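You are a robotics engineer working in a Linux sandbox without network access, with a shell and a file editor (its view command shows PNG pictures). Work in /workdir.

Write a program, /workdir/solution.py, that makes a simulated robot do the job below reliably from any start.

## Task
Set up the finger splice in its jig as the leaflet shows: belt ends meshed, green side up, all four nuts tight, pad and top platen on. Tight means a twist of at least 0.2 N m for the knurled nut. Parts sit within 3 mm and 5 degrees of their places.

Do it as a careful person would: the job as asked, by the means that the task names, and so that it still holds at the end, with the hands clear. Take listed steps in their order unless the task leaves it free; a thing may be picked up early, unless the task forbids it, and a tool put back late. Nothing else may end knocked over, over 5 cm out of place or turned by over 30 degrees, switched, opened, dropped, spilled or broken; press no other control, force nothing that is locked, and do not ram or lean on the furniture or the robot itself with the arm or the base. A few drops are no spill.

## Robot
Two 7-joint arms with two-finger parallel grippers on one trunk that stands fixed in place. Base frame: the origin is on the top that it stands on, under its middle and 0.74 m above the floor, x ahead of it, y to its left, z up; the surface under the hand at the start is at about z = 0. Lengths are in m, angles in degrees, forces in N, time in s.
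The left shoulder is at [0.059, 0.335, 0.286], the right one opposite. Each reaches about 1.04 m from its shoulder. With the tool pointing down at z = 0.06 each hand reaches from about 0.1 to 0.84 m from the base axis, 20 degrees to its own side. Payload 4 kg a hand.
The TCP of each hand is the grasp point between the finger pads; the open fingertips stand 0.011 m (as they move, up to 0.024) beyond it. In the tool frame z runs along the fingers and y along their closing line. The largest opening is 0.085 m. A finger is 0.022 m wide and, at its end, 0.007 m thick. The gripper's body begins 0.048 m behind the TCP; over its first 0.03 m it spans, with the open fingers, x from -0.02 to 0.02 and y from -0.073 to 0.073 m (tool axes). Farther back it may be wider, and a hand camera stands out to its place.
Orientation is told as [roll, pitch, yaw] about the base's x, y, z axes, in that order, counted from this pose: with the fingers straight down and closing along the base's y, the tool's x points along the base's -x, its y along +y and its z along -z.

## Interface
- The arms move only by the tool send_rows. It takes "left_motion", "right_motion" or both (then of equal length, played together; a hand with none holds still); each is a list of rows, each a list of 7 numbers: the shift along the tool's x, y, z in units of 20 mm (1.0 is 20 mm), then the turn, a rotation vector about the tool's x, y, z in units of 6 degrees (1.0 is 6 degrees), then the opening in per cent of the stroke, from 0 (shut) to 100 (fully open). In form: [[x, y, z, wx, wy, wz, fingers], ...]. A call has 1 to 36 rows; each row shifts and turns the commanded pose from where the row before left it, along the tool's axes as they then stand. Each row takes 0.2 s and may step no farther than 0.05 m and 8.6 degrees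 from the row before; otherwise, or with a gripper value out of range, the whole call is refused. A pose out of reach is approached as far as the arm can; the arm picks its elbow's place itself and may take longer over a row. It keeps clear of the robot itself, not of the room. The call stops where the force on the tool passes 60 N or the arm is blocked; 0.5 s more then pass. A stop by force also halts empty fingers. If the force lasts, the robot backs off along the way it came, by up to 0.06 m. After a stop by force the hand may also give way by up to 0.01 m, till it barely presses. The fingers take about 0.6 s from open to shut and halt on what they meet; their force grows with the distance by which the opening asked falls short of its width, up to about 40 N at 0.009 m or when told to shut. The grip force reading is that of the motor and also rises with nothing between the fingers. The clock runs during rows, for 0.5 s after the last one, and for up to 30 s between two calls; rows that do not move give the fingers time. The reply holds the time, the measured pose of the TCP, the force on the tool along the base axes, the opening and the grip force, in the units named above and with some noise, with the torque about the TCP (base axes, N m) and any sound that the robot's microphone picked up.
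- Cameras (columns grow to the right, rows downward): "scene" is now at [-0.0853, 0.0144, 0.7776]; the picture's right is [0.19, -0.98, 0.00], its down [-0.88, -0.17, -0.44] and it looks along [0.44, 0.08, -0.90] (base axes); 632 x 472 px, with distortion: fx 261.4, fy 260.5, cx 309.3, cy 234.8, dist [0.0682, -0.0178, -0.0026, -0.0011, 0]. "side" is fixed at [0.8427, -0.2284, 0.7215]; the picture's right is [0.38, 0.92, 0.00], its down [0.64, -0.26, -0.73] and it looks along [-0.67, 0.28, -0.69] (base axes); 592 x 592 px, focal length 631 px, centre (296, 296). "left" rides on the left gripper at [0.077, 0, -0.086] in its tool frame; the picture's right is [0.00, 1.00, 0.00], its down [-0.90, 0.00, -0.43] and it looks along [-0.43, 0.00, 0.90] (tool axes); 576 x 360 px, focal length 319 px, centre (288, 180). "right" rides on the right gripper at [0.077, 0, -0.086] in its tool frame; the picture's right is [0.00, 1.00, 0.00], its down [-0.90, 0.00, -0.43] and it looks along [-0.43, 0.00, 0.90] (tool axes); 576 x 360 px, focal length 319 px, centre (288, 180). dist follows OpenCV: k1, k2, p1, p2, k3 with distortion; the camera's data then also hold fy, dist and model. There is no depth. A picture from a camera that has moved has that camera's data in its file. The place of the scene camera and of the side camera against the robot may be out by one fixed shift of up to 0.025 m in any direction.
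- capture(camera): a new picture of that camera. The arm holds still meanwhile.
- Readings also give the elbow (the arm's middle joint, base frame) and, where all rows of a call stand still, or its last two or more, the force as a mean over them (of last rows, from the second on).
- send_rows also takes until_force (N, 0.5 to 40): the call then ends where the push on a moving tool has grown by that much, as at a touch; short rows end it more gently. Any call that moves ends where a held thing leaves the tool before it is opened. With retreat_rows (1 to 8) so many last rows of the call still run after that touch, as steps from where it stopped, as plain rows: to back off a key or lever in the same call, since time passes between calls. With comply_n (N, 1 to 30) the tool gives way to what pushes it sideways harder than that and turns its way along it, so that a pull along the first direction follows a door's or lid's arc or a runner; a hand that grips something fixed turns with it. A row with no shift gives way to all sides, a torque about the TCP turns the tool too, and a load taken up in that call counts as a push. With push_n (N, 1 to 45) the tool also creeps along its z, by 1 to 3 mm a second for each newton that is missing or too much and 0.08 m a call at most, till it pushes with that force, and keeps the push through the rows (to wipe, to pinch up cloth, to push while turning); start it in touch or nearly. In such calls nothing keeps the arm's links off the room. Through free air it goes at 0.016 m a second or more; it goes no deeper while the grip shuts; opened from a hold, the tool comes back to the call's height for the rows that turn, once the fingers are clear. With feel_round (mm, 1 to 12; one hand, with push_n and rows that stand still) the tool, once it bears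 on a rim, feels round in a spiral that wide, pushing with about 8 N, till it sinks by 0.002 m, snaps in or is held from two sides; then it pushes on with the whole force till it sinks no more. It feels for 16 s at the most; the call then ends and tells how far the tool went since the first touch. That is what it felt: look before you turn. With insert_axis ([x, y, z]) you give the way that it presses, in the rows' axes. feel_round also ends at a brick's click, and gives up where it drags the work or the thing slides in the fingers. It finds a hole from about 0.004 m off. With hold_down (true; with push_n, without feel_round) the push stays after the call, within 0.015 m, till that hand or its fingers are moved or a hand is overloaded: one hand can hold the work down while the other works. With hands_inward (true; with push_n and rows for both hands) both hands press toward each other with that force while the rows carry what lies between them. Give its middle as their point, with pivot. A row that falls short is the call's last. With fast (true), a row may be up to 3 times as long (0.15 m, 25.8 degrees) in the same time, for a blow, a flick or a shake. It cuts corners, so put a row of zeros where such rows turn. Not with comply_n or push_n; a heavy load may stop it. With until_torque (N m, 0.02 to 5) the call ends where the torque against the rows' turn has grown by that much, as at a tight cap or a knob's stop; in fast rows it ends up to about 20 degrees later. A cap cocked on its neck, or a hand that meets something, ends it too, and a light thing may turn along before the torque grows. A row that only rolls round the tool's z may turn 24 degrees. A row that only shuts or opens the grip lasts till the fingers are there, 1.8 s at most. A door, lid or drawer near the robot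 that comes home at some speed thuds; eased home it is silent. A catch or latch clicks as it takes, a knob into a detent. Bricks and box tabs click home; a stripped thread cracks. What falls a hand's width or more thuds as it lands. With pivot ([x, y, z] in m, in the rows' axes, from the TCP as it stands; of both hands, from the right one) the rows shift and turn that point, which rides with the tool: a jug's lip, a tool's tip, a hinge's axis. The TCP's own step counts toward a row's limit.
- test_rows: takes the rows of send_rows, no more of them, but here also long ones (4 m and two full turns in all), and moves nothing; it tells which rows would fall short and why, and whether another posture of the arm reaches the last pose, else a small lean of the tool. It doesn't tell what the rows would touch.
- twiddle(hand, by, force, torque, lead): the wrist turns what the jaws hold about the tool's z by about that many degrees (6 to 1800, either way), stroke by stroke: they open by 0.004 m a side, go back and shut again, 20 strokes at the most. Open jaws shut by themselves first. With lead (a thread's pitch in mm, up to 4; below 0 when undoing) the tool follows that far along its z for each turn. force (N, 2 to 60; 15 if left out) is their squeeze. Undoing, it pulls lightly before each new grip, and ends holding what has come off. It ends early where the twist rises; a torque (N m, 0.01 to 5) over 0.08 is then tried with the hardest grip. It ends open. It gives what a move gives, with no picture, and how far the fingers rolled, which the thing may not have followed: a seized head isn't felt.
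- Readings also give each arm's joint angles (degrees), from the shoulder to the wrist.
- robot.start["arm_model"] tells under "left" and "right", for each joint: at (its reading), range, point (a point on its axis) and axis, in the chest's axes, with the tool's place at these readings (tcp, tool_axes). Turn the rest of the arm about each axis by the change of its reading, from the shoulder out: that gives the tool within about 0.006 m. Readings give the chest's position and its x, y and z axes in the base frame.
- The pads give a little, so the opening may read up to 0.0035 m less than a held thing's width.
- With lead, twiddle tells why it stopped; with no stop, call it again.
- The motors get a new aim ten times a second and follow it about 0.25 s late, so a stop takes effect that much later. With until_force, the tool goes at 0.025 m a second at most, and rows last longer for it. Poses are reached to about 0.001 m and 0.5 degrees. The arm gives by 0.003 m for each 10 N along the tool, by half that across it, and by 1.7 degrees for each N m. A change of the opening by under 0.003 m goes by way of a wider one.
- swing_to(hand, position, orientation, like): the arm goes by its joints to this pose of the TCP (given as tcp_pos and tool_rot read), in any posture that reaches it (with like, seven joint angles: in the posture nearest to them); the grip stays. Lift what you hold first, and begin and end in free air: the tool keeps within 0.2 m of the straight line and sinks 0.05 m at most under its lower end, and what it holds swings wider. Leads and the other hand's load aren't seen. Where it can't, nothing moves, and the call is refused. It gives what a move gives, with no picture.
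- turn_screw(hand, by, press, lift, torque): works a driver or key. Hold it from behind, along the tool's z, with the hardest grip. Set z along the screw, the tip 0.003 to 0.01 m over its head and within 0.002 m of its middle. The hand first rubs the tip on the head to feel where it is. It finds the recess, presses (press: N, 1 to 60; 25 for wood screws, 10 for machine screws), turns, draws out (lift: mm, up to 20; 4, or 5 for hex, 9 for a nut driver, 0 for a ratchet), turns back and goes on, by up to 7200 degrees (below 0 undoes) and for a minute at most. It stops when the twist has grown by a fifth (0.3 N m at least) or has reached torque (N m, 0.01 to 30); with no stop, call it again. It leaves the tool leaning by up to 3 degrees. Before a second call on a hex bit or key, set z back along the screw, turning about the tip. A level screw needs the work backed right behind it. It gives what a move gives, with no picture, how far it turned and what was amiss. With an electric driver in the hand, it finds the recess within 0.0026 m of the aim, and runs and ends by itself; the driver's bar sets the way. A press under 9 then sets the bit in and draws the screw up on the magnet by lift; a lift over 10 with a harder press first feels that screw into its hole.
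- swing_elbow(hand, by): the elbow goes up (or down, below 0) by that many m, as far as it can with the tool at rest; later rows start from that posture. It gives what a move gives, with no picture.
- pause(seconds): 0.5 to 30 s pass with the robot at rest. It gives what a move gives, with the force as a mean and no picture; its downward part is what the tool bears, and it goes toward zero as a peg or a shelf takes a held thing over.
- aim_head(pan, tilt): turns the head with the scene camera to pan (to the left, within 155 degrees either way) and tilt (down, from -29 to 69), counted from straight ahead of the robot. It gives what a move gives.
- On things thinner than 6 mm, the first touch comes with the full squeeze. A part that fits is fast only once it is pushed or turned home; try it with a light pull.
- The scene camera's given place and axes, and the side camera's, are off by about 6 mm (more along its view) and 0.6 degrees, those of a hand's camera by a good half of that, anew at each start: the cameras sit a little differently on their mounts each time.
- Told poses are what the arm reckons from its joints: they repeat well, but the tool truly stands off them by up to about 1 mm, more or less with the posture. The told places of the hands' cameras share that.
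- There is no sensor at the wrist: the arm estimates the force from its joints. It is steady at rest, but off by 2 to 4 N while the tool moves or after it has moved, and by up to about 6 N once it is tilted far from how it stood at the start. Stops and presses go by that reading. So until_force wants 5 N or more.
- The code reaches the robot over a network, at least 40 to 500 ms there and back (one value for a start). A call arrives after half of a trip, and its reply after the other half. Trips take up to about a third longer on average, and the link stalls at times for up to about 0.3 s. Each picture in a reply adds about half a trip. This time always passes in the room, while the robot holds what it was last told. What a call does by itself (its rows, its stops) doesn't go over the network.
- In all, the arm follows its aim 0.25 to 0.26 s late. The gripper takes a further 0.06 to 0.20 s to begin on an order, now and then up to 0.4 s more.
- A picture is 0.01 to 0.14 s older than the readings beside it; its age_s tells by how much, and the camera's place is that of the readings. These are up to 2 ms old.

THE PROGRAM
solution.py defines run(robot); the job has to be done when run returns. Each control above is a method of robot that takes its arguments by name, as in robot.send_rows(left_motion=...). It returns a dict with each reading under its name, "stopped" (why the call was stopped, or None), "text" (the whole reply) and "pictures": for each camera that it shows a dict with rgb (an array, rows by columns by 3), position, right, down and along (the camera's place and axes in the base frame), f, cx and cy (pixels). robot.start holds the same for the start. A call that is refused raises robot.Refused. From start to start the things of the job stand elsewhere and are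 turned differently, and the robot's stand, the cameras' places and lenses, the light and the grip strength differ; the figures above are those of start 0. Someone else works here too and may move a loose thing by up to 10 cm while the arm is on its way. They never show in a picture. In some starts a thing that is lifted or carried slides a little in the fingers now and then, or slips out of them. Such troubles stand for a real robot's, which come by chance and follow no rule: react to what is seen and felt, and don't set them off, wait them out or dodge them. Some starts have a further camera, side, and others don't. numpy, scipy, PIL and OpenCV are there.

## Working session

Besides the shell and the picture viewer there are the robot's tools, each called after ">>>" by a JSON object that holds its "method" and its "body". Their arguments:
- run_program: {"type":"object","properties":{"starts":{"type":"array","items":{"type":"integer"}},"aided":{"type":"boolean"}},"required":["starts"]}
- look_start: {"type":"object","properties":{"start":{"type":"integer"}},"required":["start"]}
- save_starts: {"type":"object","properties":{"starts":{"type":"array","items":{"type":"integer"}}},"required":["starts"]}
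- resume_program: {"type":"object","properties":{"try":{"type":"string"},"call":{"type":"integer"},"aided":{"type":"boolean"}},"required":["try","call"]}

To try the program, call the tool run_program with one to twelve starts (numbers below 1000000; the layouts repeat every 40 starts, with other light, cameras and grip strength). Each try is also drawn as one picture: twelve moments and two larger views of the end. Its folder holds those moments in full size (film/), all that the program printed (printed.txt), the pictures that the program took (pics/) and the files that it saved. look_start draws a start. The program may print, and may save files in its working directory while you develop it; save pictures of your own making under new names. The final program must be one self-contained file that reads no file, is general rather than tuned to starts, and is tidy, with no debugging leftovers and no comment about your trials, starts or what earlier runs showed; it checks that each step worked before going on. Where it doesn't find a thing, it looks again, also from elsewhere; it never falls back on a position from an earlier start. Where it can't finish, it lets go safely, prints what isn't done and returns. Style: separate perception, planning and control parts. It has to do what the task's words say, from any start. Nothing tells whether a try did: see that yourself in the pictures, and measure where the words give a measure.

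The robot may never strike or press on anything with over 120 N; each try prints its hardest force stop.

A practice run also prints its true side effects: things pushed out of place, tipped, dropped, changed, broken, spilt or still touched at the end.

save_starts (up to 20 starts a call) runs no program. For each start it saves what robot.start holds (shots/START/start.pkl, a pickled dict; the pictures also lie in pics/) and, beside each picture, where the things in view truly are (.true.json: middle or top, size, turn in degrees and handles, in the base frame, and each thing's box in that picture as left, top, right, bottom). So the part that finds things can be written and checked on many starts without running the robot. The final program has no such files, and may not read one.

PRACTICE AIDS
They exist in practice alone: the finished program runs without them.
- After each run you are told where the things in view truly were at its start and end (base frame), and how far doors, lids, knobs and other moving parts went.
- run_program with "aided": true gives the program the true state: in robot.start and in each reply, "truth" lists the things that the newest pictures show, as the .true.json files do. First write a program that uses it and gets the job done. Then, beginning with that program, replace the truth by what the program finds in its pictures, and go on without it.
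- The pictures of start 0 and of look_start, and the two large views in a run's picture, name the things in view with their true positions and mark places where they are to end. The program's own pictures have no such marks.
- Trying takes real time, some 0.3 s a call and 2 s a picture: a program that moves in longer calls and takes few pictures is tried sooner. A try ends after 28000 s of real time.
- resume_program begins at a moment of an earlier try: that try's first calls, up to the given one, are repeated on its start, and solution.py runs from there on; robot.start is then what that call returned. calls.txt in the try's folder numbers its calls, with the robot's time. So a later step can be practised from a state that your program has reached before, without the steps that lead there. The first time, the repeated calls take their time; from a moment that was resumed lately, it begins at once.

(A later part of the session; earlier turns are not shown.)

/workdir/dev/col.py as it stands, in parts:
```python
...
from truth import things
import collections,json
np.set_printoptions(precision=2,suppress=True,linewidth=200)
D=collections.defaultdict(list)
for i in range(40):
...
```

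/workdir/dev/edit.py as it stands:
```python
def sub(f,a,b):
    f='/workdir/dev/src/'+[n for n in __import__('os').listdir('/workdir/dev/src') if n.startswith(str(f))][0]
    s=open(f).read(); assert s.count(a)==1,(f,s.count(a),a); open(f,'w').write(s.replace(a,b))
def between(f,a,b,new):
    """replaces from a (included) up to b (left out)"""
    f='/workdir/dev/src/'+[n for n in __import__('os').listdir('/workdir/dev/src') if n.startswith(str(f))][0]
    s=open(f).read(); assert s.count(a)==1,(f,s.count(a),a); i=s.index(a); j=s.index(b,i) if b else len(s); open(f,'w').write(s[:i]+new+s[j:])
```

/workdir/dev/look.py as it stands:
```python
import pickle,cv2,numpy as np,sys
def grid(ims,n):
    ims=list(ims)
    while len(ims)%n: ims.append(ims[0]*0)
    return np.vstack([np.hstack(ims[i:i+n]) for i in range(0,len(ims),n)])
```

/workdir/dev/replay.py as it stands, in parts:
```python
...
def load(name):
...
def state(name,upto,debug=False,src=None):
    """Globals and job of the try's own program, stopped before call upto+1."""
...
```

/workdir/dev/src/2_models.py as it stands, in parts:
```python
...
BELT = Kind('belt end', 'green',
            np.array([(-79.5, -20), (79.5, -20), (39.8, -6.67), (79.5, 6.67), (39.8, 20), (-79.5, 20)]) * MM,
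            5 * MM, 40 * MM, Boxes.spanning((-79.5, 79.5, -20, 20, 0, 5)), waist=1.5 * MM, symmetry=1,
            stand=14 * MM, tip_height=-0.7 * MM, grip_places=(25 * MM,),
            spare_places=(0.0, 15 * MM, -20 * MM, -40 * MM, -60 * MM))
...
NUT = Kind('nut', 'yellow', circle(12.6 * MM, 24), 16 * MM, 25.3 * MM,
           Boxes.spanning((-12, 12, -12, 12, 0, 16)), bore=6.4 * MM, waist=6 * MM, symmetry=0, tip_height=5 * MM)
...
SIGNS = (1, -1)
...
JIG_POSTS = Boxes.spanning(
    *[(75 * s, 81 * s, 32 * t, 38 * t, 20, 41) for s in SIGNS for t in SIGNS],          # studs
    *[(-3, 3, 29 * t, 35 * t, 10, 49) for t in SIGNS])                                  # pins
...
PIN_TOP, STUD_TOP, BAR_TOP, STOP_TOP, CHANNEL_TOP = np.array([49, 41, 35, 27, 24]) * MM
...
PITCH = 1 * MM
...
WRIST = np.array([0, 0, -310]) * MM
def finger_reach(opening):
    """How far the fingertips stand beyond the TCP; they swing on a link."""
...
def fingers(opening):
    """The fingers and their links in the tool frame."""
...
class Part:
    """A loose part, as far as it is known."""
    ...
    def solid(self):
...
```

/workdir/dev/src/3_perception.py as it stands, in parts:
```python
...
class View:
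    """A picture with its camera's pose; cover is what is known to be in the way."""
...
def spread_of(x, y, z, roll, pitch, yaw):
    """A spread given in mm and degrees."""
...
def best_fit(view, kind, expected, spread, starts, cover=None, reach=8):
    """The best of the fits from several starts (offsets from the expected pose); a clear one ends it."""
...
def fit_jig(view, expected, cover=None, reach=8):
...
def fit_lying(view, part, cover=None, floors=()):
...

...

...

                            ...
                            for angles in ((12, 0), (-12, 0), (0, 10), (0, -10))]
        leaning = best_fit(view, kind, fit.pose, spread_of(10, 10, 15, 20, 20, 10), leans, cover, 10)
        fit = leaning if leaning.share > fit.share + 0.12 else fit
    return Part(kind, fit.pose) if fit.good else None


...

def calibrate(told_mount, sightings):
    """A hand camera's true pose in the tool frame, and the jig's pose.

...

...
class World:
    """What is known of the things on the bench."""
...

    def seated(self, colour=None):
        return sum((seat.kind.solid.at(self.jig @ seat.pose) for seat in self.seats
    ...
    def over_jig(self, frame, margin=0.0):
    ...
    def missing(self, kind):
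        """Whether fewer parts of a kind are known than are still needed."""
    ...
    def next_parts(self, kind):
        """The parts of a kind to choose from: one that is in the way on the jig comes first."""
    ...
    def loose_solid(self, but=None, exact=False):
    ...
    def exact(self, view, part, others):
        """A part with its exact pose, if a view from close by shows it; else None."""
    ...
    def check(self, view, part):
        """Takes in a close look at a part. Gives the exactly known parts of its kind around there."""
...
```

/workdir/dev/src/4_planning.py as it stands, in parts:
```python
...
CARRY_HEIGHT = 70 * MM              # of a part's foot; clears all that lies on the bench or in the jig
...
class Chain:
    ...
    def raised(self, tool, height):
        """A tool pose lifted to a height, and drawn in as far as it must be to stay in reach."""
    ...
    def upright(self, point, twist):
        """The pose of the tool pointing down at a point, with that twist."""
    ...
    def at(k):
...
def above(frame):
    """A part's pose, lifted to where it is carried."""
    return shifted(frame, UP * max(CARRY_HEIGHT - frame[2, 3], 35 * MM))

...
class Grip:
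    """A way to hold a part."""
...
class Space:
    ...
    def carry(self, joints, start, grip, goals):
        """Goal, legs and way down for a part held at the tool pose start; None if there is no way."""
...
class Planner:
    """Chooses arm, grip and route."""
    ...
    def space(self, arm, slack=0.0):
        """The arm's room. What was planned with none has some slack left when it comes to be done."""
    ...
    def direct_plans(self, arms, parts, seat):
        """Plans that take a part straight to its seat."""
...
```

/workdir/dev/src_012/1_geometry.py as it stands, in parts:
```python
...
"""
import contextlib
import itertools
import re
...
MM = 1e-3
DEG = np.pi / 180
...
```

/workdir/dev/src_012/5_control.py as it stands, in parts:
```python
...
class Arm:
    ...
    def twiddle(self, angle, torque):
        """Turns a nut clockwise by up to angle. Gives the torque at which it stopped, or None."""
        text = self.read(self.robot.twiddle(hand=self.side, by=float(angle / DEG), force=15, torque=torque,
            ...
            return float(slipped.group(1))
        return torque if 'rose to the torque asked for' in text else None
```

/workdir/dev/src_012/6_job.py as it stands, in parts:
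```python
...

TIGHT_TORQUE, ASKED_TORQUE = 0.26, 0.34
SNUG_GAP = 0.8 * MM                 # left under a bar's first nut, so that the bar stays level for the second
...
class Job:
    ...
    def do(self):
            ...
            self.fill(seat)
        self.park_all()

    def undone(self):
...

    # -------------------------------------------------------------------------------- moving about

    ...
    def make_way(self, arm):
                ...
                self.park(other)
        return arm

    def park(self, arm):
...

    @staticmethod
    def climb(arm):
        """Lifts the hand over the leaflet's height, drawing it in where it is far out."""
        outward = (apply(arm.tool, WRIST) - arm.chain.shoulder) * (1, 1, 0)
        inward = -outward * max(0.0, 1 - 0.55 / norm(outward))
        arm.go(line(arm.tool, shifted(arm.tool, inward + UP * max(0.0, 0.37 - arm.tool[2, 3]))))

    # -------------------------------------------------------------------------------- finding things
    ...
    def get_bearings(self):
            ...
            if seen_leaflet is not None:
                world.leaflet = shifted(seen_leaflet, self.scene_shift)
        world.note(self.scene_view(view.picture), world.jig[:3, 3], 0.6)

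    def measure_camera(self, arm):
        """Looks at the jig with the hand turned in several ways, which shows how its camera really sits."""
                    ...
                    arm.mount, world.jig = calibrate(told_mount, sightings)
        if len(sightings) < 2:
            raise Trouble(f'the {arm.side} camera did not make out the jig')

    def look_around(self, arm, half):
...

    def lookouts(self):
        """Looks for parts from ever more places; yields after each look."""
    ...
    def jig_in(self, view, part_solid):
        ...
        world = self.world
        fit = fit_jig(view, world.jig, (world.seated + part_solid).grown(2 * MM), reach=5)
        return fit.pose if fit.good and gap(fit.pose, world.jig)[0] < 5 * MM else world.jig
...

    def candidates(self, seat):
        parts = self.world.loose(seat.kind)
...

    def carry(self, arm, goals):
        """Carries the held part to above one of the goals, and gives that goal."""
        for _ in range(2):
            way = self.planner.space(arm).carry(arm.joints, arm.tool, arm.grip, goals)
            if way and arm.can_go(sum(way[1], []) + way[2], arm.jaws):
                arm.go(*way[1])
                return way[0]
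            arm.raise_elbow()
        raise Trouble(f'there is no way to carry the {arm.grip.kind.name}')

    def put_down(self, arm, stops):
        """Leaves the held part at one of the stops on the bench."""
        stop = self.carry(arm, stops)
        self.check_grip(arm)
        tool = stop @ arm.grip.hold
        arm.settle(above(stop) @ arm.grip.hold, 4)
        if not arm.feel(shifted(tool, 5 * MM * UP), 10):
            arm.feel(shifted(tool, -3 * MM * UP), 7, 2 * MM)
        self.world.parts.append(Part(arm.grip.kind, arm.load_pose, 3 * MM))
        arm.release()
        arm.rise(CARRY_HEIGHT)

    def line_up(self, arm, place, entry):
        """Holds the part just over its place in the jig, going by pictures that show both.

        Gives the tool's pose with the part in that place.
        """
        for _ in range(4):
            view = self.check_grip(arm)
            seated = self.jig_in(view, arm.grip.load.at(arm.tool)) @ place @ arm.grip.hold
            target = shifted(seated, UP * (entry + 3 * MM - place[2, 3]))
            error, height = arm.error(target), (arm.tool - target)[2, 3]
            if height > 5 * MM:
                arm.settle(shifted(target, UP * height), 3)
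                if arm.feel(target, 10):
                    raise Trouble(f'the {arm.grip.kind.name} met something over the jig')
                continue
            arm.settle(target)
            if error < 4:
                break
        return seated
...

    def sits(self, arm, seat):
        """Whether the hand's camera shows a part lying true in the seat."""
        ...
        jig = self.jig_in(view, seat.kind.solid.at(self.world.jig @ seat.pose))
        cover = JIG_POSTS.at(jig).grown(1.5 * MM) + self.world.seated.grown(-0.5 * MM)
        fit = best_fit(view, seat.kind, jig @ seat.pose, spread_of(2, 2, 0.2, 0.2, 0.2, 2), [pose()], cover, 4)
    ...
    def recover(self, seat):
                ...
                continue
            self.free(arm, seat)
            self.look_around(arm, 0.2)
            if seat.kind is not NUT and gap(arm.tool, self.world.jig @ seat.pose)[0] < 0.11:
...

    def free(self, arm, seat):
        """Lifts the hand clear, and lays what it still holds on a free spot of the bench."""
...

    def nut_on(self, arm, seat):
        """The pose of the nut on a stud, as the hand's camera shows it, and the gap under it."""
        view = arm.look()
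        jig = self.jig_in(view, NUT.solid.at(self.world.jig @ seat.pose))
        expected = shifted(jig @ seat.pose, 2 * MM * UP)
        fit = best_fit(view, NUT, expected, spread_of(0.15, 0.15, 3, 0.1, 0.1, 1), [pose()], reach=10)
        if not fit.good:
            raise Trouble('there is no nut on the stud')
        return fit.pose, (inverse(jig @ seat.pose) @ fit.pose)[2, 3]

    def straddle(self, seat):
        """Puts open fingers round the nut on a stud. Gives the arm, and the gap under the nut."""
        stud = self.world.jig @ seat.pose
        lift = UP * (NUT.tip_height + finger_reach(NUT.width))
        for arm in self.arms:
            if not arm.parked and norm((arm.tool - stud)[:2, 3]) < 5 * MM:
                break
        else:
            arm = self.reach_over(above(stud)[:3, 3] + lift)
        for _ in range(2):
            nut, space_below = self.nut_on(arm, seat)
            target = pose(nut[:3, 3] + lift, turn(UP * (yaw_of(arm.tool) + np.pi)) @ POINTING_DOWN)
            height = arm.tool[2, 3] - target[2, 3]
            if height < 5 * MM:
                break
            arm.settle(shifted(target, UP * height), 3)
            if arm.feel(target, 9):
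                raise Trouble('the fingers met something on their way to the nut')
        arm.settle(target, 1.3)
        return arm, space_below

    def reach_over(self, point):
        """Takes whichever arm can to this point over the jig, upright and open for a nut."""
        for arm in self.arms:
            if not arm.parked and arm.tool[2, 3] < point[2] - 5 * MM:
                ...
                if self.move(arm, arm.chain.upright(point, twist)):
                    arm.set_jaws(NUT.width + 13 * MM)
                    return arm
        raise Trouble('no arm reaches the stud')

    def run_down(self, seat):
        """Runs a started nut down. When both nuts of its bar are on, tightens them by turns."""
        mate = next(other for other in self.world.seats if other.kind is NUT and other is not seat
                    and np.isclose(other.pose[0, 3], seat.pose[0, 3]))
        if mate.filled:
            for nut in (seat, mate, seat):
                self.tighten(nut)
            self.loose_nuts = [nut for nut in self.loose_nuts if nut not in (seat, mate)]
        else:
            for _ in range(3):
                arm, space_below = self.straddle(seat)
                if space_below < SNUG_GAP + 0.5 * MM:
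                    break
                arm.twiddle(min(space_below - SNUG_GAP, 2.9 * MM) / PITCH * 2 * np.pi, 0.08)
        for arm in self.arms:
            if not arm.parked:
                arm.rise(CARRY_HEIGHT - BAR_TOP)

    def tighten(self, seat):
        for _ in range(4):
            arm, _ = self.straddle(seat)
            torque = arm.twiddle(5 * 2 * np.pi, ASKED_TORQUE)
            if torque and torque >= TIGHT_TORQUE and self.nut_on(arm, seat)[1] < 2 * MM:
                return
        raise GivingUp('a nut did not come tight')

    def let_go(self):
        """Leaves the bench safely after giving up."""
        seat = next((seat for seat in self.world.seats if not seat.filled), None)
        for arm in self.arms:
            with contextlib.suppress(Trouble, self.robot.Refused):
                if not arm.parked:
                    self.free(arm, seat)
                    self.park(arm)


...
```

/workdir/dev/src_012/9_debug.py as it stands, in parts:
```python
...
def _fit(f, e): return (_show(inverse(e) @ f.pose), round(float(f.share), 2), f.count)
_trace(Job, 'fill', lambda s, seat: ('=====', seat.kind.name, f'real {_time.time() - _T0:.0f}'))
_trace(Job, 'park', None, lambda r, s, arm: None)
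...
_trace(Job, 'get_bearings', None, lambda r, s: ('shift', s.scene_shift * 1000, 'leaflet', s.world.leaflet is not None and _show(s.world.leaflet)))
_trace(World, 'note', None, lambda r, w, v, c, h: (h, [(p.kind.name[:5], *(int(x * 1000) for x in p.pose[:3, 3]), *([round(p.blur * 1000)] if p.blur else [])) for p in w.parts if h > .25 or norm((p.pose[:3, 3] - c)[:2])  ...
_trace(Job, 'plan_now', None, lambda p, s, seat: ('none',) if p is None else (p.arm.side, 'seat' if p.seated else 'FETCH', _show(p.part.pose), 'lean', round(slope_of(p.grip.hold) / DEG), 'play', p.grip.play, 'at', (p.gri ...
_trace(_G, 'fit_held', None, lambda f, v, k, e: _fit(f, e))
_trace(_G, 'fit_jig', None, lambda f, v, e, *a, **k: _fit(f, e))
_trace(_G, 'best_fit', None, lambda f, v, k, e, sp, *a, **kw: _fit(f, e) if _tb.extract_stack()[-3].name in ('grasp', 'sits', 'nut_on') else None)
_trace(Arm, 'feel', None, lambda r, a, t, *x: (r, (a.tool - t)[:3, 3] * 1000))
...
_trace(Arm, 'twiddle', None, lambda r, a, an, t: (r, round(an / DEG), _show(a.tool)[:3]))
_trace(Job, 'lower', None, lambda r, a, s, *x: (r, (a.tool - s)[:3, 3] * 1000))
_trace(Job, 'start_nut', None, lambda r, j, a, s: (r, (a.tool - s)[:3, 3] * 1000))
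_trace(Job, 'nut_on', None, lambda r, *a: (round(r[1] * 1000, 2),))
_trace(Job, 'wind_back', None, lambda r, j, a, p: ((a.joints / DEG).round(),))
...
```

```bash
cd /workdir/dev; python3 - <<'E'
from edit import *
sub(1,"import contextlib\n","import collections\nimport contextlib\n")
sub(4,"    return shifted(frame, UP * max(CARRY_HEIGHT - frame[2, 3], 35 * MM))","    return shifted(frame, UP * (max(CARRY_HEIGHT - frame[2, 3], 35 * MM) + 50 * MM * np.sin(slope_of(frame))))")
sub(3,'''        leaning = best_fit(view, kind, fit.pose, spread_of(10, 10, 15, 20, 20, 10), leans, cover, 10)
''','''        leaning = best_fit(view, kind, fit.pose, spread_of(10, 10, 15, 20, 20, 10),
                           [inverse(fit.pose) @ part.pose] + leans, cover, 10)
''')
between(6,"TIGHT_TORQUE, ASKED","    # -------------------------------------------------------------------------------- moving about",'''TIGHT_TORQUE, ASKED_TORQUE, SNUG_TORQUE = 0.26, 0.34, 0.08
SNUG_GAP = 0.8 * MM                 # left under a bar's first nut, so that the bar stays level for the second
NUDGES = np.array([(0, 0), (0, 0), (0, 0.5), (0, -0.5), (0.6, 0), (-0.6, 0), (0, 1), (0, -1)]) * MM
TRIES_PER_SEAT = 12


class Job:
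    def __init__(self, robot):
        self.robot = robot
        self.arms = [Arm(robot, side) for side in ('left', 'right')]
        self.world = World()
        self.planner = Planner(self.world, self.arms)
        self.scene_shift = np.zeros(3)

    def do(self):
        """Takes the leaflet's steps in their order, and goes on after a mishap."""
        self.get_bearings()
        tries, mishap = collections.Counter(), False
        while seat := self.world.next_seat():
            tries[seat] += 1
            if tries[seat] > TRIES_PER_SEAT:
                raise GivingUp(f'the {seat.kind.name} could not be put in its place')
            try:
                if mishap:
                    self.recover(seat)
                    mishap = False
                self.work_on(seat)
            except Trouble as trouble:
                print(f'Trying again: {trouble}.')
                mishap = True
        self.park_all()

    def work_on(self, seat):
        if not seat.filled:
            self.bring(seat)
        if seat.filled:
            if seat.kind is NUT:
                self.run_down(seat)
            seat.done, self.world.mislaid = True, None

    def undone(self):
        seats = self.world.seats
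        loose = [seat for seat in seats if seat.kind is NUT and not (seat.done and self.world.mate(seat).done)]
        return ([f'{seat.kind.name} not in place' for seat in seats if not seat.filled]
                + ['nut not tight' for seat in loose if seat.filled])

''')
sub(3,'''    def seated(self, colour=None):''','''    def next_seat(self):
        return next((seat for seat in self.seats if not seat.done), None)

    def mate(self, seat):
        """The seat of the other nut on the same bar."""
        return next(other for other in self.seats if other.kind is NUT and other is not seat
                    and np.isclose(other.pose[0, 3], seat.pose[0, 3]))

    def seated(self, colour=None):''')
sub(6,'''        outward = (apply(arm.tool, WRIST) - arm.chain.shoulder) * (1, 1, 0)
        inward = -outward * max(0.0, 1 - 0.55 / norm(outward))
        arm.go(line(arm.tool, shifted(arm.tool, inward + UP * max(0.0, 0.37 - arm.tool[2, 3]))))
''','''        arm.go(line(arm.tool, arm.chain.raised(arm.tool, 0.37)))
''')
sub(6,'''                world.leaflet = shifted(seen_leaflet, self.scene_shift)
''','''                world.leaflet = shifted(seen_leaflet, self.scene_shift)
        if world.jig is seen_jig:
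            raise Trouble('neither hand camera made out the jig')
''')
sub(6,'''        if len(sightings) < 2:
            raise Trouble(f'the {arm.side} camera did not make out the jig')
''','')
between(6,"    def lookouts(self):","        self.park_all()\n        yield self.world.note",'''    def look_over_jig(self):
        """Looks at the whole jig from its two long sides; yields after each look."""
        for side in SIGNS:
            tool = self.world.jig @ level_pose(0, 19 * MM * side, 0.13, side * 90 * DEG) @ pose(axes=POINTING_DOWN)
            for arm in sorted(self.arms, key=lambda arm: arm.parked):
                if self.move(arm, tool):
                    yield self.look_around(arm, 0.25)
                    break

    def lookouts(self):
        """Looks for parts from ever more places; yields after each look."""
        for arm in self.arms:
            if not arm.parked and self.move(arm, arm.chain.upright(arm.tool[:3, 3] * (1, 1, 0) + 0.25 * UP, 0)):
                yield self.look_around(arm, 0.3)
        if self.world.mislaid:
            yield from self.look_over_jig()
''')
sub(6,"(world.seated + part_solid)","(world.seated() + part_solid)")
between(6,"    def candidates(self, seat):","    @staticmethod\n    def check_grip",'''    def plan_for(self, seat, arms, parts):
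        """The best plan to bring one of these parts nearer to the seat that the robot confirms, or None."""
        def plans():
            yield from itertools.islice(self.planner.direct_plans(arms, parts, seat), 12)
            yield from itertools.islice(self.planner.fetch_plans(arms, parts, seat, self.scene_view()), 20)

        if not parts:
            return None
        for arm in arms:
            if not arm.parked:
                arm.raise_elbow()
        return next((plan for plan in plans() if self.make_way(plan.arm).can_go(plan.path, plan.grip.opening)), None)

    def choose(self, seat, lookouts):
        """A plan for the seat. Goes on looking for parts as long as there is none."""
        for _ in itertools.chain([None], lookouts):
            plan = self.plan_for(seat, self.arms, self.world.next_parts(seat.kind))
            if plan:
                return plan
        raise GivingUp(f'no {seat.kind.name} was found in reach')

    def take(self, seat):
        """Goes to a part for the seat, makes sure of where it lies, and lifts it."""
        lookouts, plan = self.lookouts(), None
        for _ in range(10):
            sought = plan or self.choose(seat, lookouts)
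            arm = sought.arm
            arm.jaws = sought.grip.opening
            arm.go(*sought.approach)
            plan = self.plan_for(seat, [arm], self.world.check(arm.look(), sought.part))
            if not plan:
                self.planner.failures.append(sought.part.pose @ sought.grip.hold)
            elif max(np.divide(gap(arm.tool, plan.approach[-1][-1]), (40 * MM, 35 * DEG))) < 1:
                self.grasp(plan)
                return plan
        raise Trouble(f'no {seat.kind.name} stayed where it was seen')

    def grasp(self, plan):
        arm, part, grip, world = plan.arm, plan.part, plan.grip, self.world
        tool = part.pose @ grip.hold
        self.planner.failures.append(tool)
        arm.jaws = grip.opening
        arm.go(*plan.approach)
        arm.settle(above(part.pose) @ grip.hold, 3)
        if arm.feel(shifted(tool, 2 * MM * UP), 9) and arm.tool[2, 3] > tool[2, 3] + 3 * MM:
            raise Trouble(f'the fingers met something on their way to the {part.kind.name}')
        world.parts.remove(part)
        seen = world.exact(arm.look(), part, world.loose_solid(exact=True))
        if not seen or seen.kind is not part.kind or max(np.divide(gap(seen.pose, part.pose), (6 * MM, 15 * DEG))) > 1:
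            raise Trouble(f'the {part.kind.name} is not between the fingers')
        arm.settle(seen.pose @ grip.hold, 1.3)
        self.pick_up(arm, grip)
        self.planner.failures.pop()

    def pick_up(self, arm, grip):
        """Shuts the fingers on the part between them, and lifts it."""
        if not arm.shut(grip):
            raise Trouble(f'the fingers did not hold the {grip.kind.name}')
        lifted = above(arm.load_pose) @ grip.hold
        if arm.feel(shifted(arm.tool, 12 * MM * UP), 18):
            arm.release()
            raise Trouble(f'the {grip.kind.name} did not come free')
        arm.go(line(arm.tool, lifted, 20 * MM))
        arm.grip = grip.placing
        self.check_grip(arm)

''')
between(6,"    def carry(self, arm, goals):","    def sits(self",'''    def carry(self, arm, goals):
        """Carries the held part to above one of the goals. Gives that goal, or None if there is no way."""
        for slack in (2 * MM, 8 * MM):
            way = self.planner.space(arm, slack).carry(arm.joints, arm.tool, arm.grip, goals)
            if way and arm.can_go(sum(way[1], []) + way[2], arm.jaws):
                arm.go(*way[1])
                return way[0]
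            arm.raise_elbow()
        return None

    def put_down(self, arm, stops):
        """Leaves the held part at one of the stops on the bench or, with no way there, where it is."""
        stop = self.carry(arm, stops)
        if stop is not None:
            self.check_grip(arm)
            arm.settle(above(stop) @ arm.grip.hold, 4)
        tool = shifted(arm.tool, -UP * arm.load_pose[2, 3])
        if not arm.feel(shifted(tool, 5 * MM * UP), 10):
            arm.feel(shifted(tool, -3 * MM * UP), 7, 2 * MM)
        self.world.parts.append(Part(arm.grip.kind, arm.load_pose, 3 * MM))
        arm.release()
        arm.rise(CARRY_HEIGHT)

    def line_up(self, arm, place):
        """Holds the part at a place over the jig, going by pictures that show both. Gives the jig's pose."""
        for _ in range(4):
            view = self.check_grip(arm)
            jig = self.jig_in(view, arm.grip.load.at(arm.tool))
            target = jig @ place @ arm.grip.hold
            error, height = arm.error(target), (arm.tool - target)[2, 3]
            if height > 5 * MM:
                arm.settle(shifted(target, UP * height), 3)
                if arm.feel(target, 10):
                    raise Trouble(f'the {arm.grip.kind.name} met something over the jig')
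                continue
            arm.settle(target)
            if error < 4:
                break
        return jig

    def put_in(self, arm, seat, goal):
        """Puts the held part in its seat, and lets go of it."""
        if self.carry(arm, [goal]) is None:
            self.planner.failures.append(shifted(arm.tool, UP * (seat.kind.stand - CARRY_HEIGHT)))
            raise Trouble(f'there is no way to carry the {seat.kind.name} to its place')
        place = inverse(self.world.jig) @ goal
        if seat.kind is NUT:
            place = self.wind_back(arm, place)
        for x, y in NUDGES:
            stages = [place @ pose((x, y, 0)) @ stage for stage in (*seat.way_in, pose())]
            jig = self.line_up(arm, shifted(stages[0], UP * (seat.entry + 3 * MM - place[2, 3])))
            waiting = arm.tool
            *way_in, seated = (jig @ stage @ arm.grip.hold for stage in stages)
            if self.start_nut(arm, seated) if seat.kind is NUT else self.lower(arm, way_in, seated):
                arm.release()
                return
            arm.rise((waiting - arm.tool)[2, 3])
        raise Trouble(f'the {seat.kind.name} did not go into its place')

    @staticmethod
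    def lower(arm, way_in, seated):
        """Takes the part along its way in, and down till it bears; tells whether that is in its seat."""
        if any(arm.feel(stage, 9, 2 * MM) for stage in way_in):
            return False
        if way_in:
            arm.settle(way_in[-1])
        pressed = shifted(seated, -2.5 * MM * UP)
        arm.send(line(arm.tool, seated, 2 * MM) + line(seated, pressed, 2 * MM) + [pressed], until_force=9)
        return arm.tool[2, 3] < seated[2, 3] + 2.2 * MM

''')
between(6,"        cover = JIG_POSTS.at(jig).grown(1.5 * MM)","    def free(self",'''        return lies_true(view, seat, jig, self.world.seated().grown(-0.5 * MM))

    def bring(self, seat):
        """Takes a part to the seat, or to a stop on the way there."""
        plan = self.take(seat)
        arm = plan.arm
        if not plan.seated:
            self.put_down(arm, [plan.goal])
            return
        self.put_in(arm, seat, plan.goal)
        if seat.kind is not NUT:
            arm.rise(CARRY_HEIGHT - seat.pose[2, 3])
            if not self.sits(arm, seat):
                raise Trouble(f'the {seat.kind.name} does not lie true in its place')
        seat.filled = True

    # -------------------------------------------------------------------------------- after a mishap

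    def recover(self, seat):
        """Frees the working arm, and looks at what has become of the part."""
        world, at_jig = self.world, False
        world.mislaid = seat.kind
        for arm in self.arms:
            if arm.parked:
                continue
            at_jig = not arm.grip and world.over_jig(arm.tool, 60 * MM)
            self.free(arm, seat)
            if at_jig and not seat.filled:
                seat.filled = self.nut_on(arm, seat) is not None if seat.kind is NUT else self.sits(arm, seat)
            if not seat.filled:
                self.look_around(arm, 0.25)
        if not seat.filled and (at_jig or world.missing(seat.kind)):
            for _ in self.look_over_jig():
                if not world.missing(seat.kind):
                    break

''')
sub(3,'''def calibrate(''','''def lies_true(view, seat, jig, cover):
    """Whether a view shows a part lying flat and straight in its seat."""
    place = jig @ seat.pose
    fit = best_fit(view, seat.kind, place, spread_of(2, 2, 0.2, 0.2, 0.2, 2), [pose()],
                   cover + JIG_POSTS.at(jig).grown(1.5 * MM), 4)
    distance, angle = gap(fit.pose, place)
    return fit.good and distance < 2.2 * MM and angle < 3 * DEG


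def calibrate(''')
between(6,"    def nut_on(self","    def reach_over",'''    def nut_on(self, arm, seat):
        """The pose of the nut on a stud, as the hand's camera shows it, and the gap under it; or None."""
        view = arm.look()
        stud = self.jig_in(view, NUT.solid.at(self.world.jig @ seat.pose)) @ seat.pose
        fit = best_fit(view, NUT, shifted(stud, 2 * MM * UP), spread_of(0.15, 0.15, 3, 0.1, 0.1, 1),
                       [pose(), pose(3 * MM * UP)], reach=10)
        return (fit.pose, (inverse(stud) @ fit.pose)[2, 3]) if fit.good else None

    def straddle(self, seat):
        """Puts open fingers round the nut on a stud. Gives the arm, the nut's pose and the gap under it."""
        stud = self.world.jig @ seat.pose
        lift = UP * (NUT.tip_height + finger_reach(NUT.width))
        for arm in self.arms:
            if not arm.parked and norm((arm.tool - stud)[:2, 3]) < 5 * MM:
                break
        else:
            arm = self.reach_over(above(stud)[:3, 3] + lift)
        for _ in range(2):
            seen = self.nut_on(arm, seat)
            if seen is None:
                seat.filled = seat.done = False
                raise Trouble('there is no nut on the stud')
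            target = pose(seen[0][:3, 3] + lift, turn(UP * (yaw_of(arm.tool) + np.pi)) @ POINTING_DOWN)
            height = arm.tool[2, 3] - target[2, 3]
            if height < 5 * MM:
                break
            arm.settle(shifted(target, UP * height), 3)
            arm.set_jaws(NUT.width + 13 * MM)
            if arm.feel(target, 9):
                raise Trouble('the fingers met something on their way to the nut')
        arm.settle(target, 1.3)
        return arm, *seen

''')
sub(6,'''                    arm.set_jaws(NUT.width + 13 * MM)
                    return arm
''','''                    return arm
''')
sub(6,"upright and open for a nut.","with the hand upright.")
between(6,"    def run_down(self","    def let_go",'''    def run_down(self, seat):
        """Runs a started nut down. When both nuts of its bar are on, tightens them by turns."""
        mate = self.world.mate(seat)
        for nut in (seat, mate, seat) if mate.filled else (seat,):
            arm = self.screw_down(nut, tight=mate.filled)
        arm.rise(CARRY_HEIGHT - BAR_TOP)

    def screw_down(self, seat, tight):
        """Turns a nut till it is tight, or else till it is nearly down. Gives the arm that did it."""
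        before = np.inf
        for _ in range(6):
            arm, nut, space_below = self.straddle(seat)
            if not tight and space_below < SNUG_GAP + 0.5 * MM:
                return arm
            if space_below > max(before - 0.5 * MM, 2.5 * MM):
                self.start_again(arm, seat, nut)
                before = np.inf
                continue
            turns = 5 if tight else min(space_below - SNUG_GAP, 2.9 * MM) / PITCH
            torque = arm.twiddle(turns * 2 * np.pi, ASKED_TORQUE if tight else SNUG_TORQUE)
            if tight and torque >= TIGHT_TORQUE and self.straddle(seat)[2] < 2.5 * MM:
                return arm
            if not tight and torque:
                return arm
            before = space_below
        raise Trouble('the nut did not come tight')

    def start_again(self, arm, seat, nut):
        """Lifts a nut that does not follow the thread off its stud, and starts it anew."""
        seat.filled = seat.done = False
        self.pick_up(arm, Grip(NUT, inverse(nut) @ arm.tool))
        self.put_in(arm, seat, self.world.jig @ seat.pose)
        seat.filled = True

''')
sub(6,"        seat = next((seat for seat in self.world.seats if not seat.filled), None)\n","")
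sub(6,"                    self.free(arm, seat)\n                    self.park(arm)","                    self.free(arm, self.world.next_seat())\n                    self.park(arm)")
sub(5,"Gives the torque at which it stopped, or None.","Gives the torque at which it stopped, 0 if it did not.")
sub(5,"in text else None","in text else 0.0")

sub(9,"_trace(Job, 'fill', lambda s, seat: ('=====', seat.kind.name, f'real {_time.time() - _T0:.0f}'))","_trace(Job, 'work_on', lambda s, seat: ('=====', seat.kind.name, f'real {_time.time() - _T0:.0f}'))\n_trace(Job, 'recover', lambda s, seat: ())")
sub(9,"_trace(Job, 'plan_now', None, lambda p, s, seat:","_trace(Job, 'plan_for', None, lambda p, s, *a:")
sub(9,"_show(p.part.pose), 'lean'","_show(p.part.pose), round(p.part.kind.tip / DEG) or '', 'lean'")
sub(9,"('grasp', 'sits', 'nut_on') else None)","('lies_true', 'nut_on') else None)\n_trace(World, 'exact', None, lambda r, w, v, p, o: None if _tb.extract_stack()[-3].name == 'note' else (r and (_show(inverse(p.pose) @ r.pose), round(r.kind.tip / DEG)),))")
sub(9,"lambda r, a, s, *x: (r, (a.tool - s)","lambda r, a, w, s: (r, (a.tool - s)")
sub(9,"lambda r, *a: (round(r[1] * 1000, 2),))","lambda r, *a: (r and round(r[1] * 1000, 2),))")
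sub(9,"(p.kind.name[:5], *(int","(p.kind.name[:5] + str(round(p.kind.tip / DEG) or ''), *(int")
E
cat > t_true.py <<'E'
from lib import *
import replay,re,os
def views(name):
    """(n, view, job) at each 'sits' call of a run"""
    lines=open(f'/workdir/runs/{name}/log.txt').read().split('\n'); ns=[int(l[:3]) for l in lines if 'sits =' in l]
    for n in ns:
        G,job,R=replay.state(name,n-1); R.upto=10**9; R.n=n-1
        arm=[a for a in job.arms if not a.parked][0]; v=arm.look(); seat=next(s for s in job.world.seats if not s.filled); k=job.world.seats.index(seat)
        yield dict(name=name,n=n,picture=v.picture,camera=v.camera,tint=v.tint,tool=arm.tool,width=arm.width,jig=job.world.jig,k=k)
        if k>=2: break
import contextlib,io
out=[]
for s in (0,1,5,8,9,16,2,4):
    with contextlib.redirect_stdout(io.StringIO()): out+=list(views(f'012_start{s}'))
pickle.dump(out,open('sits.pkl','wb'))
E
python3 t_true.py; python3 - <<'E'
from lib import *
for d in pickle.load(open('sits.pkl','rb')):
    if d['k'] not in (1,2): continue
    w=World(); w.jig=d['jig']; seat=w.seats[d['k']]
    for s in w.seats[:d['k']]: s.filled=True
    v=View(d['picture'],d['camera'],d['tint'],fingers(d['width']).grown(2*MM).at(d['tool']))
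    jig=fit_jig(v,w.jig,(w.seated()+seat.kind.solid.at(w.jig@seat.pose)).grown(2*MM),reach=5).pose
    cover=w.seated().grown(-.5*MM)+w.seated('green').grown(2*MM)+JIG_POSTS.at(jig).grown(1.5*MM); place=jig@seat.pose
    f=best_fit(v,BELT,place,spread_of(2,2,.2,.2,.2,2),[pose()],cover,4); g=best_fit(v,BELT,place,spread_of(2,2,3,.3,3,2),[pose()],cover,6)
    e=inverse(place)@g.pose
    print(d['name'],d['n'],d['k'],'level',round(f.share,2),f.count,(inverse(place)@f.pose)[:2,3]*1000,'free',round(g.share,2),e[:2,3]*1000,'ends z',apply(e,[(-.06,0,0),(.06,0,0)])[:,2]*1000)
E
```

```text
012_start0 82 1 level 0.99 138 [ 2.17 -0.03] free 0.99 [ 0.73 -0.11] ends z [3.52 0.91]
012_start0 135 2 level 1.0 90 [1.75 0.41] free 0.94 [1.12 0.37] ends z [2.5 2.3]
012_start1 109 1 level 0.99 83 [-1.2   0.43] free 1.0 [0.31 0.38] ends z [2.65 2.79]
012_start1 142 2 level 0.64 57 [2.5  0.61] free 0.94 [ 1.77 -0.15] ends z [2.87 7.95]
012_start5 87 1 level 0.97 140 [1.71 0.21] free 0.98 [0.75 0.2 ] ends z [2.66 0.82]
012_start5 118 2 level 0.57 52 [ 0.01 -0.43] free 0.98 [3.28 0.17] ends z [1.9  7.21]
012_start8 87 1 level 0.95 137 [ 1.41 -0.3 ] free 0.97 [ 0.48 -0.27] ends z [2.48 0.77]
012_start8 114 2 level 0.62 57 [ 0.   -0.29] free 0.98 [3.34 0.17] ends z [1.6  6.73]
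012_start9 86 1 level 0.97 139 [ 1.91 -0.01] free 0.97 [0.92 0.01] ends z [2.71 0.62]
012_start9 120 2 level 0.59 54 [ 0.   -0.46] free 0.94 [3.55 0.09] ends z [2.02 7.18]
012_start16 93 1 level 0.81 116 [1.6  0.37] free 0.97 [-0.1   0.23] ends z [4.05 1.98]
012_start16 120 2 level 0.64 59 [-0.53  0.28] free 0.94 [-1.21 -0.5 ] ends z [2.98 8.16]
012_start2 84 1 level 0.94 76 [-1.31  0.53] free 1.0 [0.23 0.36] ends z [2.67 2.69]
012_start4 85 1 level 0.72 61 [-1.18  0.15] free 1.0 [ 0.37 -0.17] ends z [2.57 2.77]
```

```bash
cd /workdir/dev; ls; wc -l src/*; cat src/1_geometry.py
```

```text
a.png
b.png
base0.py
base1.py
build.sh
cams.pkl
col.py
edit.py
jigs.pkl
kin0.py
lib.py
look.py
m1.png
m2.png
measure.py
mont.py
ov.py
ov2.py
p1.txt
p2.txt
replay.py
show.py
sits.pkl
src
src_012
sweep.py
sweep2.py
t_bar.py
t_calls.py
t_cmd.py
t_fit.py
t_nut.py
t_plan.py
t_rail.py
t_scene.py
t_sits.py
t_tfc.py
t_true.py
t_why.py
t_wind.py
truth.py
  165 src/1_geometry.py
  167 src/2_models.py
  606 src/3_perception.py
  377 src/4_planning.py
  143 src/5_control.py
  504 src/6_job.py
   81 src/9_debug.py
 2043 total
"""Sets up a finger splice in its jig, in the leaflet's order: lower platen, two meshed belt ends,
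two clamp bars, four nuts, pad, top platen.

Parts of this file: geometry, models, perception, planning, control, the job.
Lengths are in m, angles in radians. A pose is a 4 x 4 matrix, in the base frame unless said otherwise.
"""
import collections
import contextlib
import itertools
import re
from dataclasses import dataclass, replace
from functools import cached_property, lru_cache

import cv2
import numpy as np
from scipy.ndimage import gaussian_filter1d, map_coordinates
from scipy.optimize import least_squares
from scipy.spatial.transform import Rotation

# ======================================================================================================
# Geometry
# ======================================================================================================

MM = 1e-3
DEG = np.pi / 180
UP = np.array([0.0, 0.0, 1.0])
POINTING_DOWN = np.diag([-1.0, 1.0, -1.0])
norm = np.linalg.norm


def turn(vector):
    """Rotation matrix of a rotation vector."""
    return cv2.Rodrigues(np.array(vector, float))[0]


def turn_vector(matrix):
    return cv2.Rodrigues(np.array(matrix))[0].ravel()


def pose(position=(0, 0, 0), axes=None):
    result = np.eye(4)
    result[:3, 3] = position
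    if axes is not None:
        result[:3, :3] = axes
    return result


def level_pose(x, y, z, yaw):
    return pose((x, y, z), turn(UP * yaw))


def small_pose(values):
    """Pose from a shift and a rotation vector."""
    return pose(values[:3], turn(values[3:]))


def inverse(frame):
    return pose(-frame[:3, :3].T @ frame[:3, 3], frame[:3, :3].T)


def apply(frame, points):
    return np.asarray(points) @ frame[:3, :3].T + frame[:3, 3]


def shifted(frame, shift):
    return pose(frame[:3, 3] + shift, frame[:3, :3])


def yaw_of(frame):
    return np.arctan2(frame[1, 0], frame[0, 0])


def slope_of(frame):
    """Angle between a frame's z axis and the vertical line."""
    return np.arccos(min(1.0, abs(frame[2, 2])))


def gap(a, b):
    """Distance and angle between two poses."""
    return norm(a[:3, 3] - b[:3, 3]), norm(turn_vector(a[:3, :3].T @ b[:3, :3]))


def wrapped(angle):
    return (angle + np.pi) % (2 * np.pi) - np.pi


def ramp(value, zero, one):
    return np.clip((value - zero) / (one - zero), 0, 1)


def line(start, end, step=45 * MM, angle=8 * DEG):
    """Poses on the straight way from start (left out) to end."""
    shift = end[:3, 3] - start[:3, 3]
    spin = turn_vector(end[:3, :3] @ start[:3, :3].T)
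    count = max(1, int(np.ceil(max(norm(shift) / step, norm(spin) / angle))))
    return [pose(start[:3, 3] + shift * k, turn(spin * k) @ start[:3, :3])
            for k in np.arange(1, count + 1) / count]


class Boxes:
    """A set of oriented boxes."""

    def __init__(self, centre=(), axes=(), half=()):
        self.centre = np.reshape(centre, (-1, 3))
        self.axes = np.reshape(axes, (-1, 3, 3))
        self.half = np.reshape(half, (-1, 3))

    @classmethod
    def spanning(cls, *spans):
        """Upright boxes, each given in mm as (x from, x to, y from, y to, z from, z to)."""
        spans = np.reshape(spans, (-1, 3, 2)) * MM
        return cls(spans.mean(2), [np.eye(3)] * len(spans), abs(spans[..., 1] - spans[..., 0]) / 2)

    @classmethod
    def rod(cls, start, end, radius):
        along = (end - start) / norm(end - start)
        across = np.cross(along, np.eye(3)[np.argmin(abs(along))])
        across /= norm(across)
        axes = np.column_stack([across, np.cross(along, across), along])
        return cls((start + end) / 2, axes, (radius, radius, norm(end - start) / 2 + radius / 2))

    @classmethod
    def post(cls, x, y, radius, height):
        """An upright cylinder, as an octagon."""
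        slab = cls((0, 0, height / 2), np.eye(3), (radius, 0.42 * radius, height / 2))
        return slab.at(*[level_pose(x, y, 0, k * 45 * DEG) for k in range(4)])

    def __add__(self, other):
        return Boxes(np.vstack([self.centre, other.centre]), np.vstack([self.axes, other.axes]),
                     np.vstack([self.half, other.half]))

    def at(self, *frames):
        """A copy of the set in each of these frames."""
        frames = np.array(frames)
        centre = np.einsum('fij,bj->fbi', frames[:, :3, :3], self.centre) + frames[:, None, :3, 3]
        axes = frames[:, None, :3, :3] @ self.axes
        return Boxes(centre, axes, np.tile(self.half, (len(frames), 1)))

    def grown(self, margin):
        return Boxes(self.centre, self.axes, self.half + margin)

    def hide(self, eye, points):
        """For each point, whether a box lies between it and the eye."""
        hidden = np.zeros(len(points), bool)
        for centre, axes, half in zip(self.centre, self.axes, self.half):
            start, way = (eye - centre) @ axes, (points - eye) @ axes + 1e-12
            near, far = (-half * np.sign(way) - start) / way, (half * np.sign(way) - start) / way
            hidden |= np.maximum(near.max(1), 0) < np.minimum(far.min(1), 1)
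        return hidden

    def touch(self, other):
        """Whether any box overlaps one of the other set (separating axes)."""
        reach = [(abs(boxes.axes) * boxes.half[:, None]).sum(2) for boxes in (self, other)]
        near = abs(self.centre[:, None] - other.centre) < reach[0][:, None] + reach[1]
        i, j = np.nonzero(near.all(2))
        if not len(i):
            return False
        a, b = self.axes[i].transpose(0, 2, 1), other.axes[j].transpose(0, 2, 1)
        tests = np.concatenate([a, b, np.cross(a[:, :, None], b[:, None]).reshape(-1, 9, 3)], 1)
        size = sum((abs(tests @ boxes.axes[k]) * boxes.half[k][:, None]).sum(2)
                   for boxes, k in ((self, i), (other, j)))
        apart = abs(np.einsum('ptx,px->pt', tests, self.centre[i] - other.centre[j]))
        return bool((apart <= size + 1e-9).all(1).any())
```

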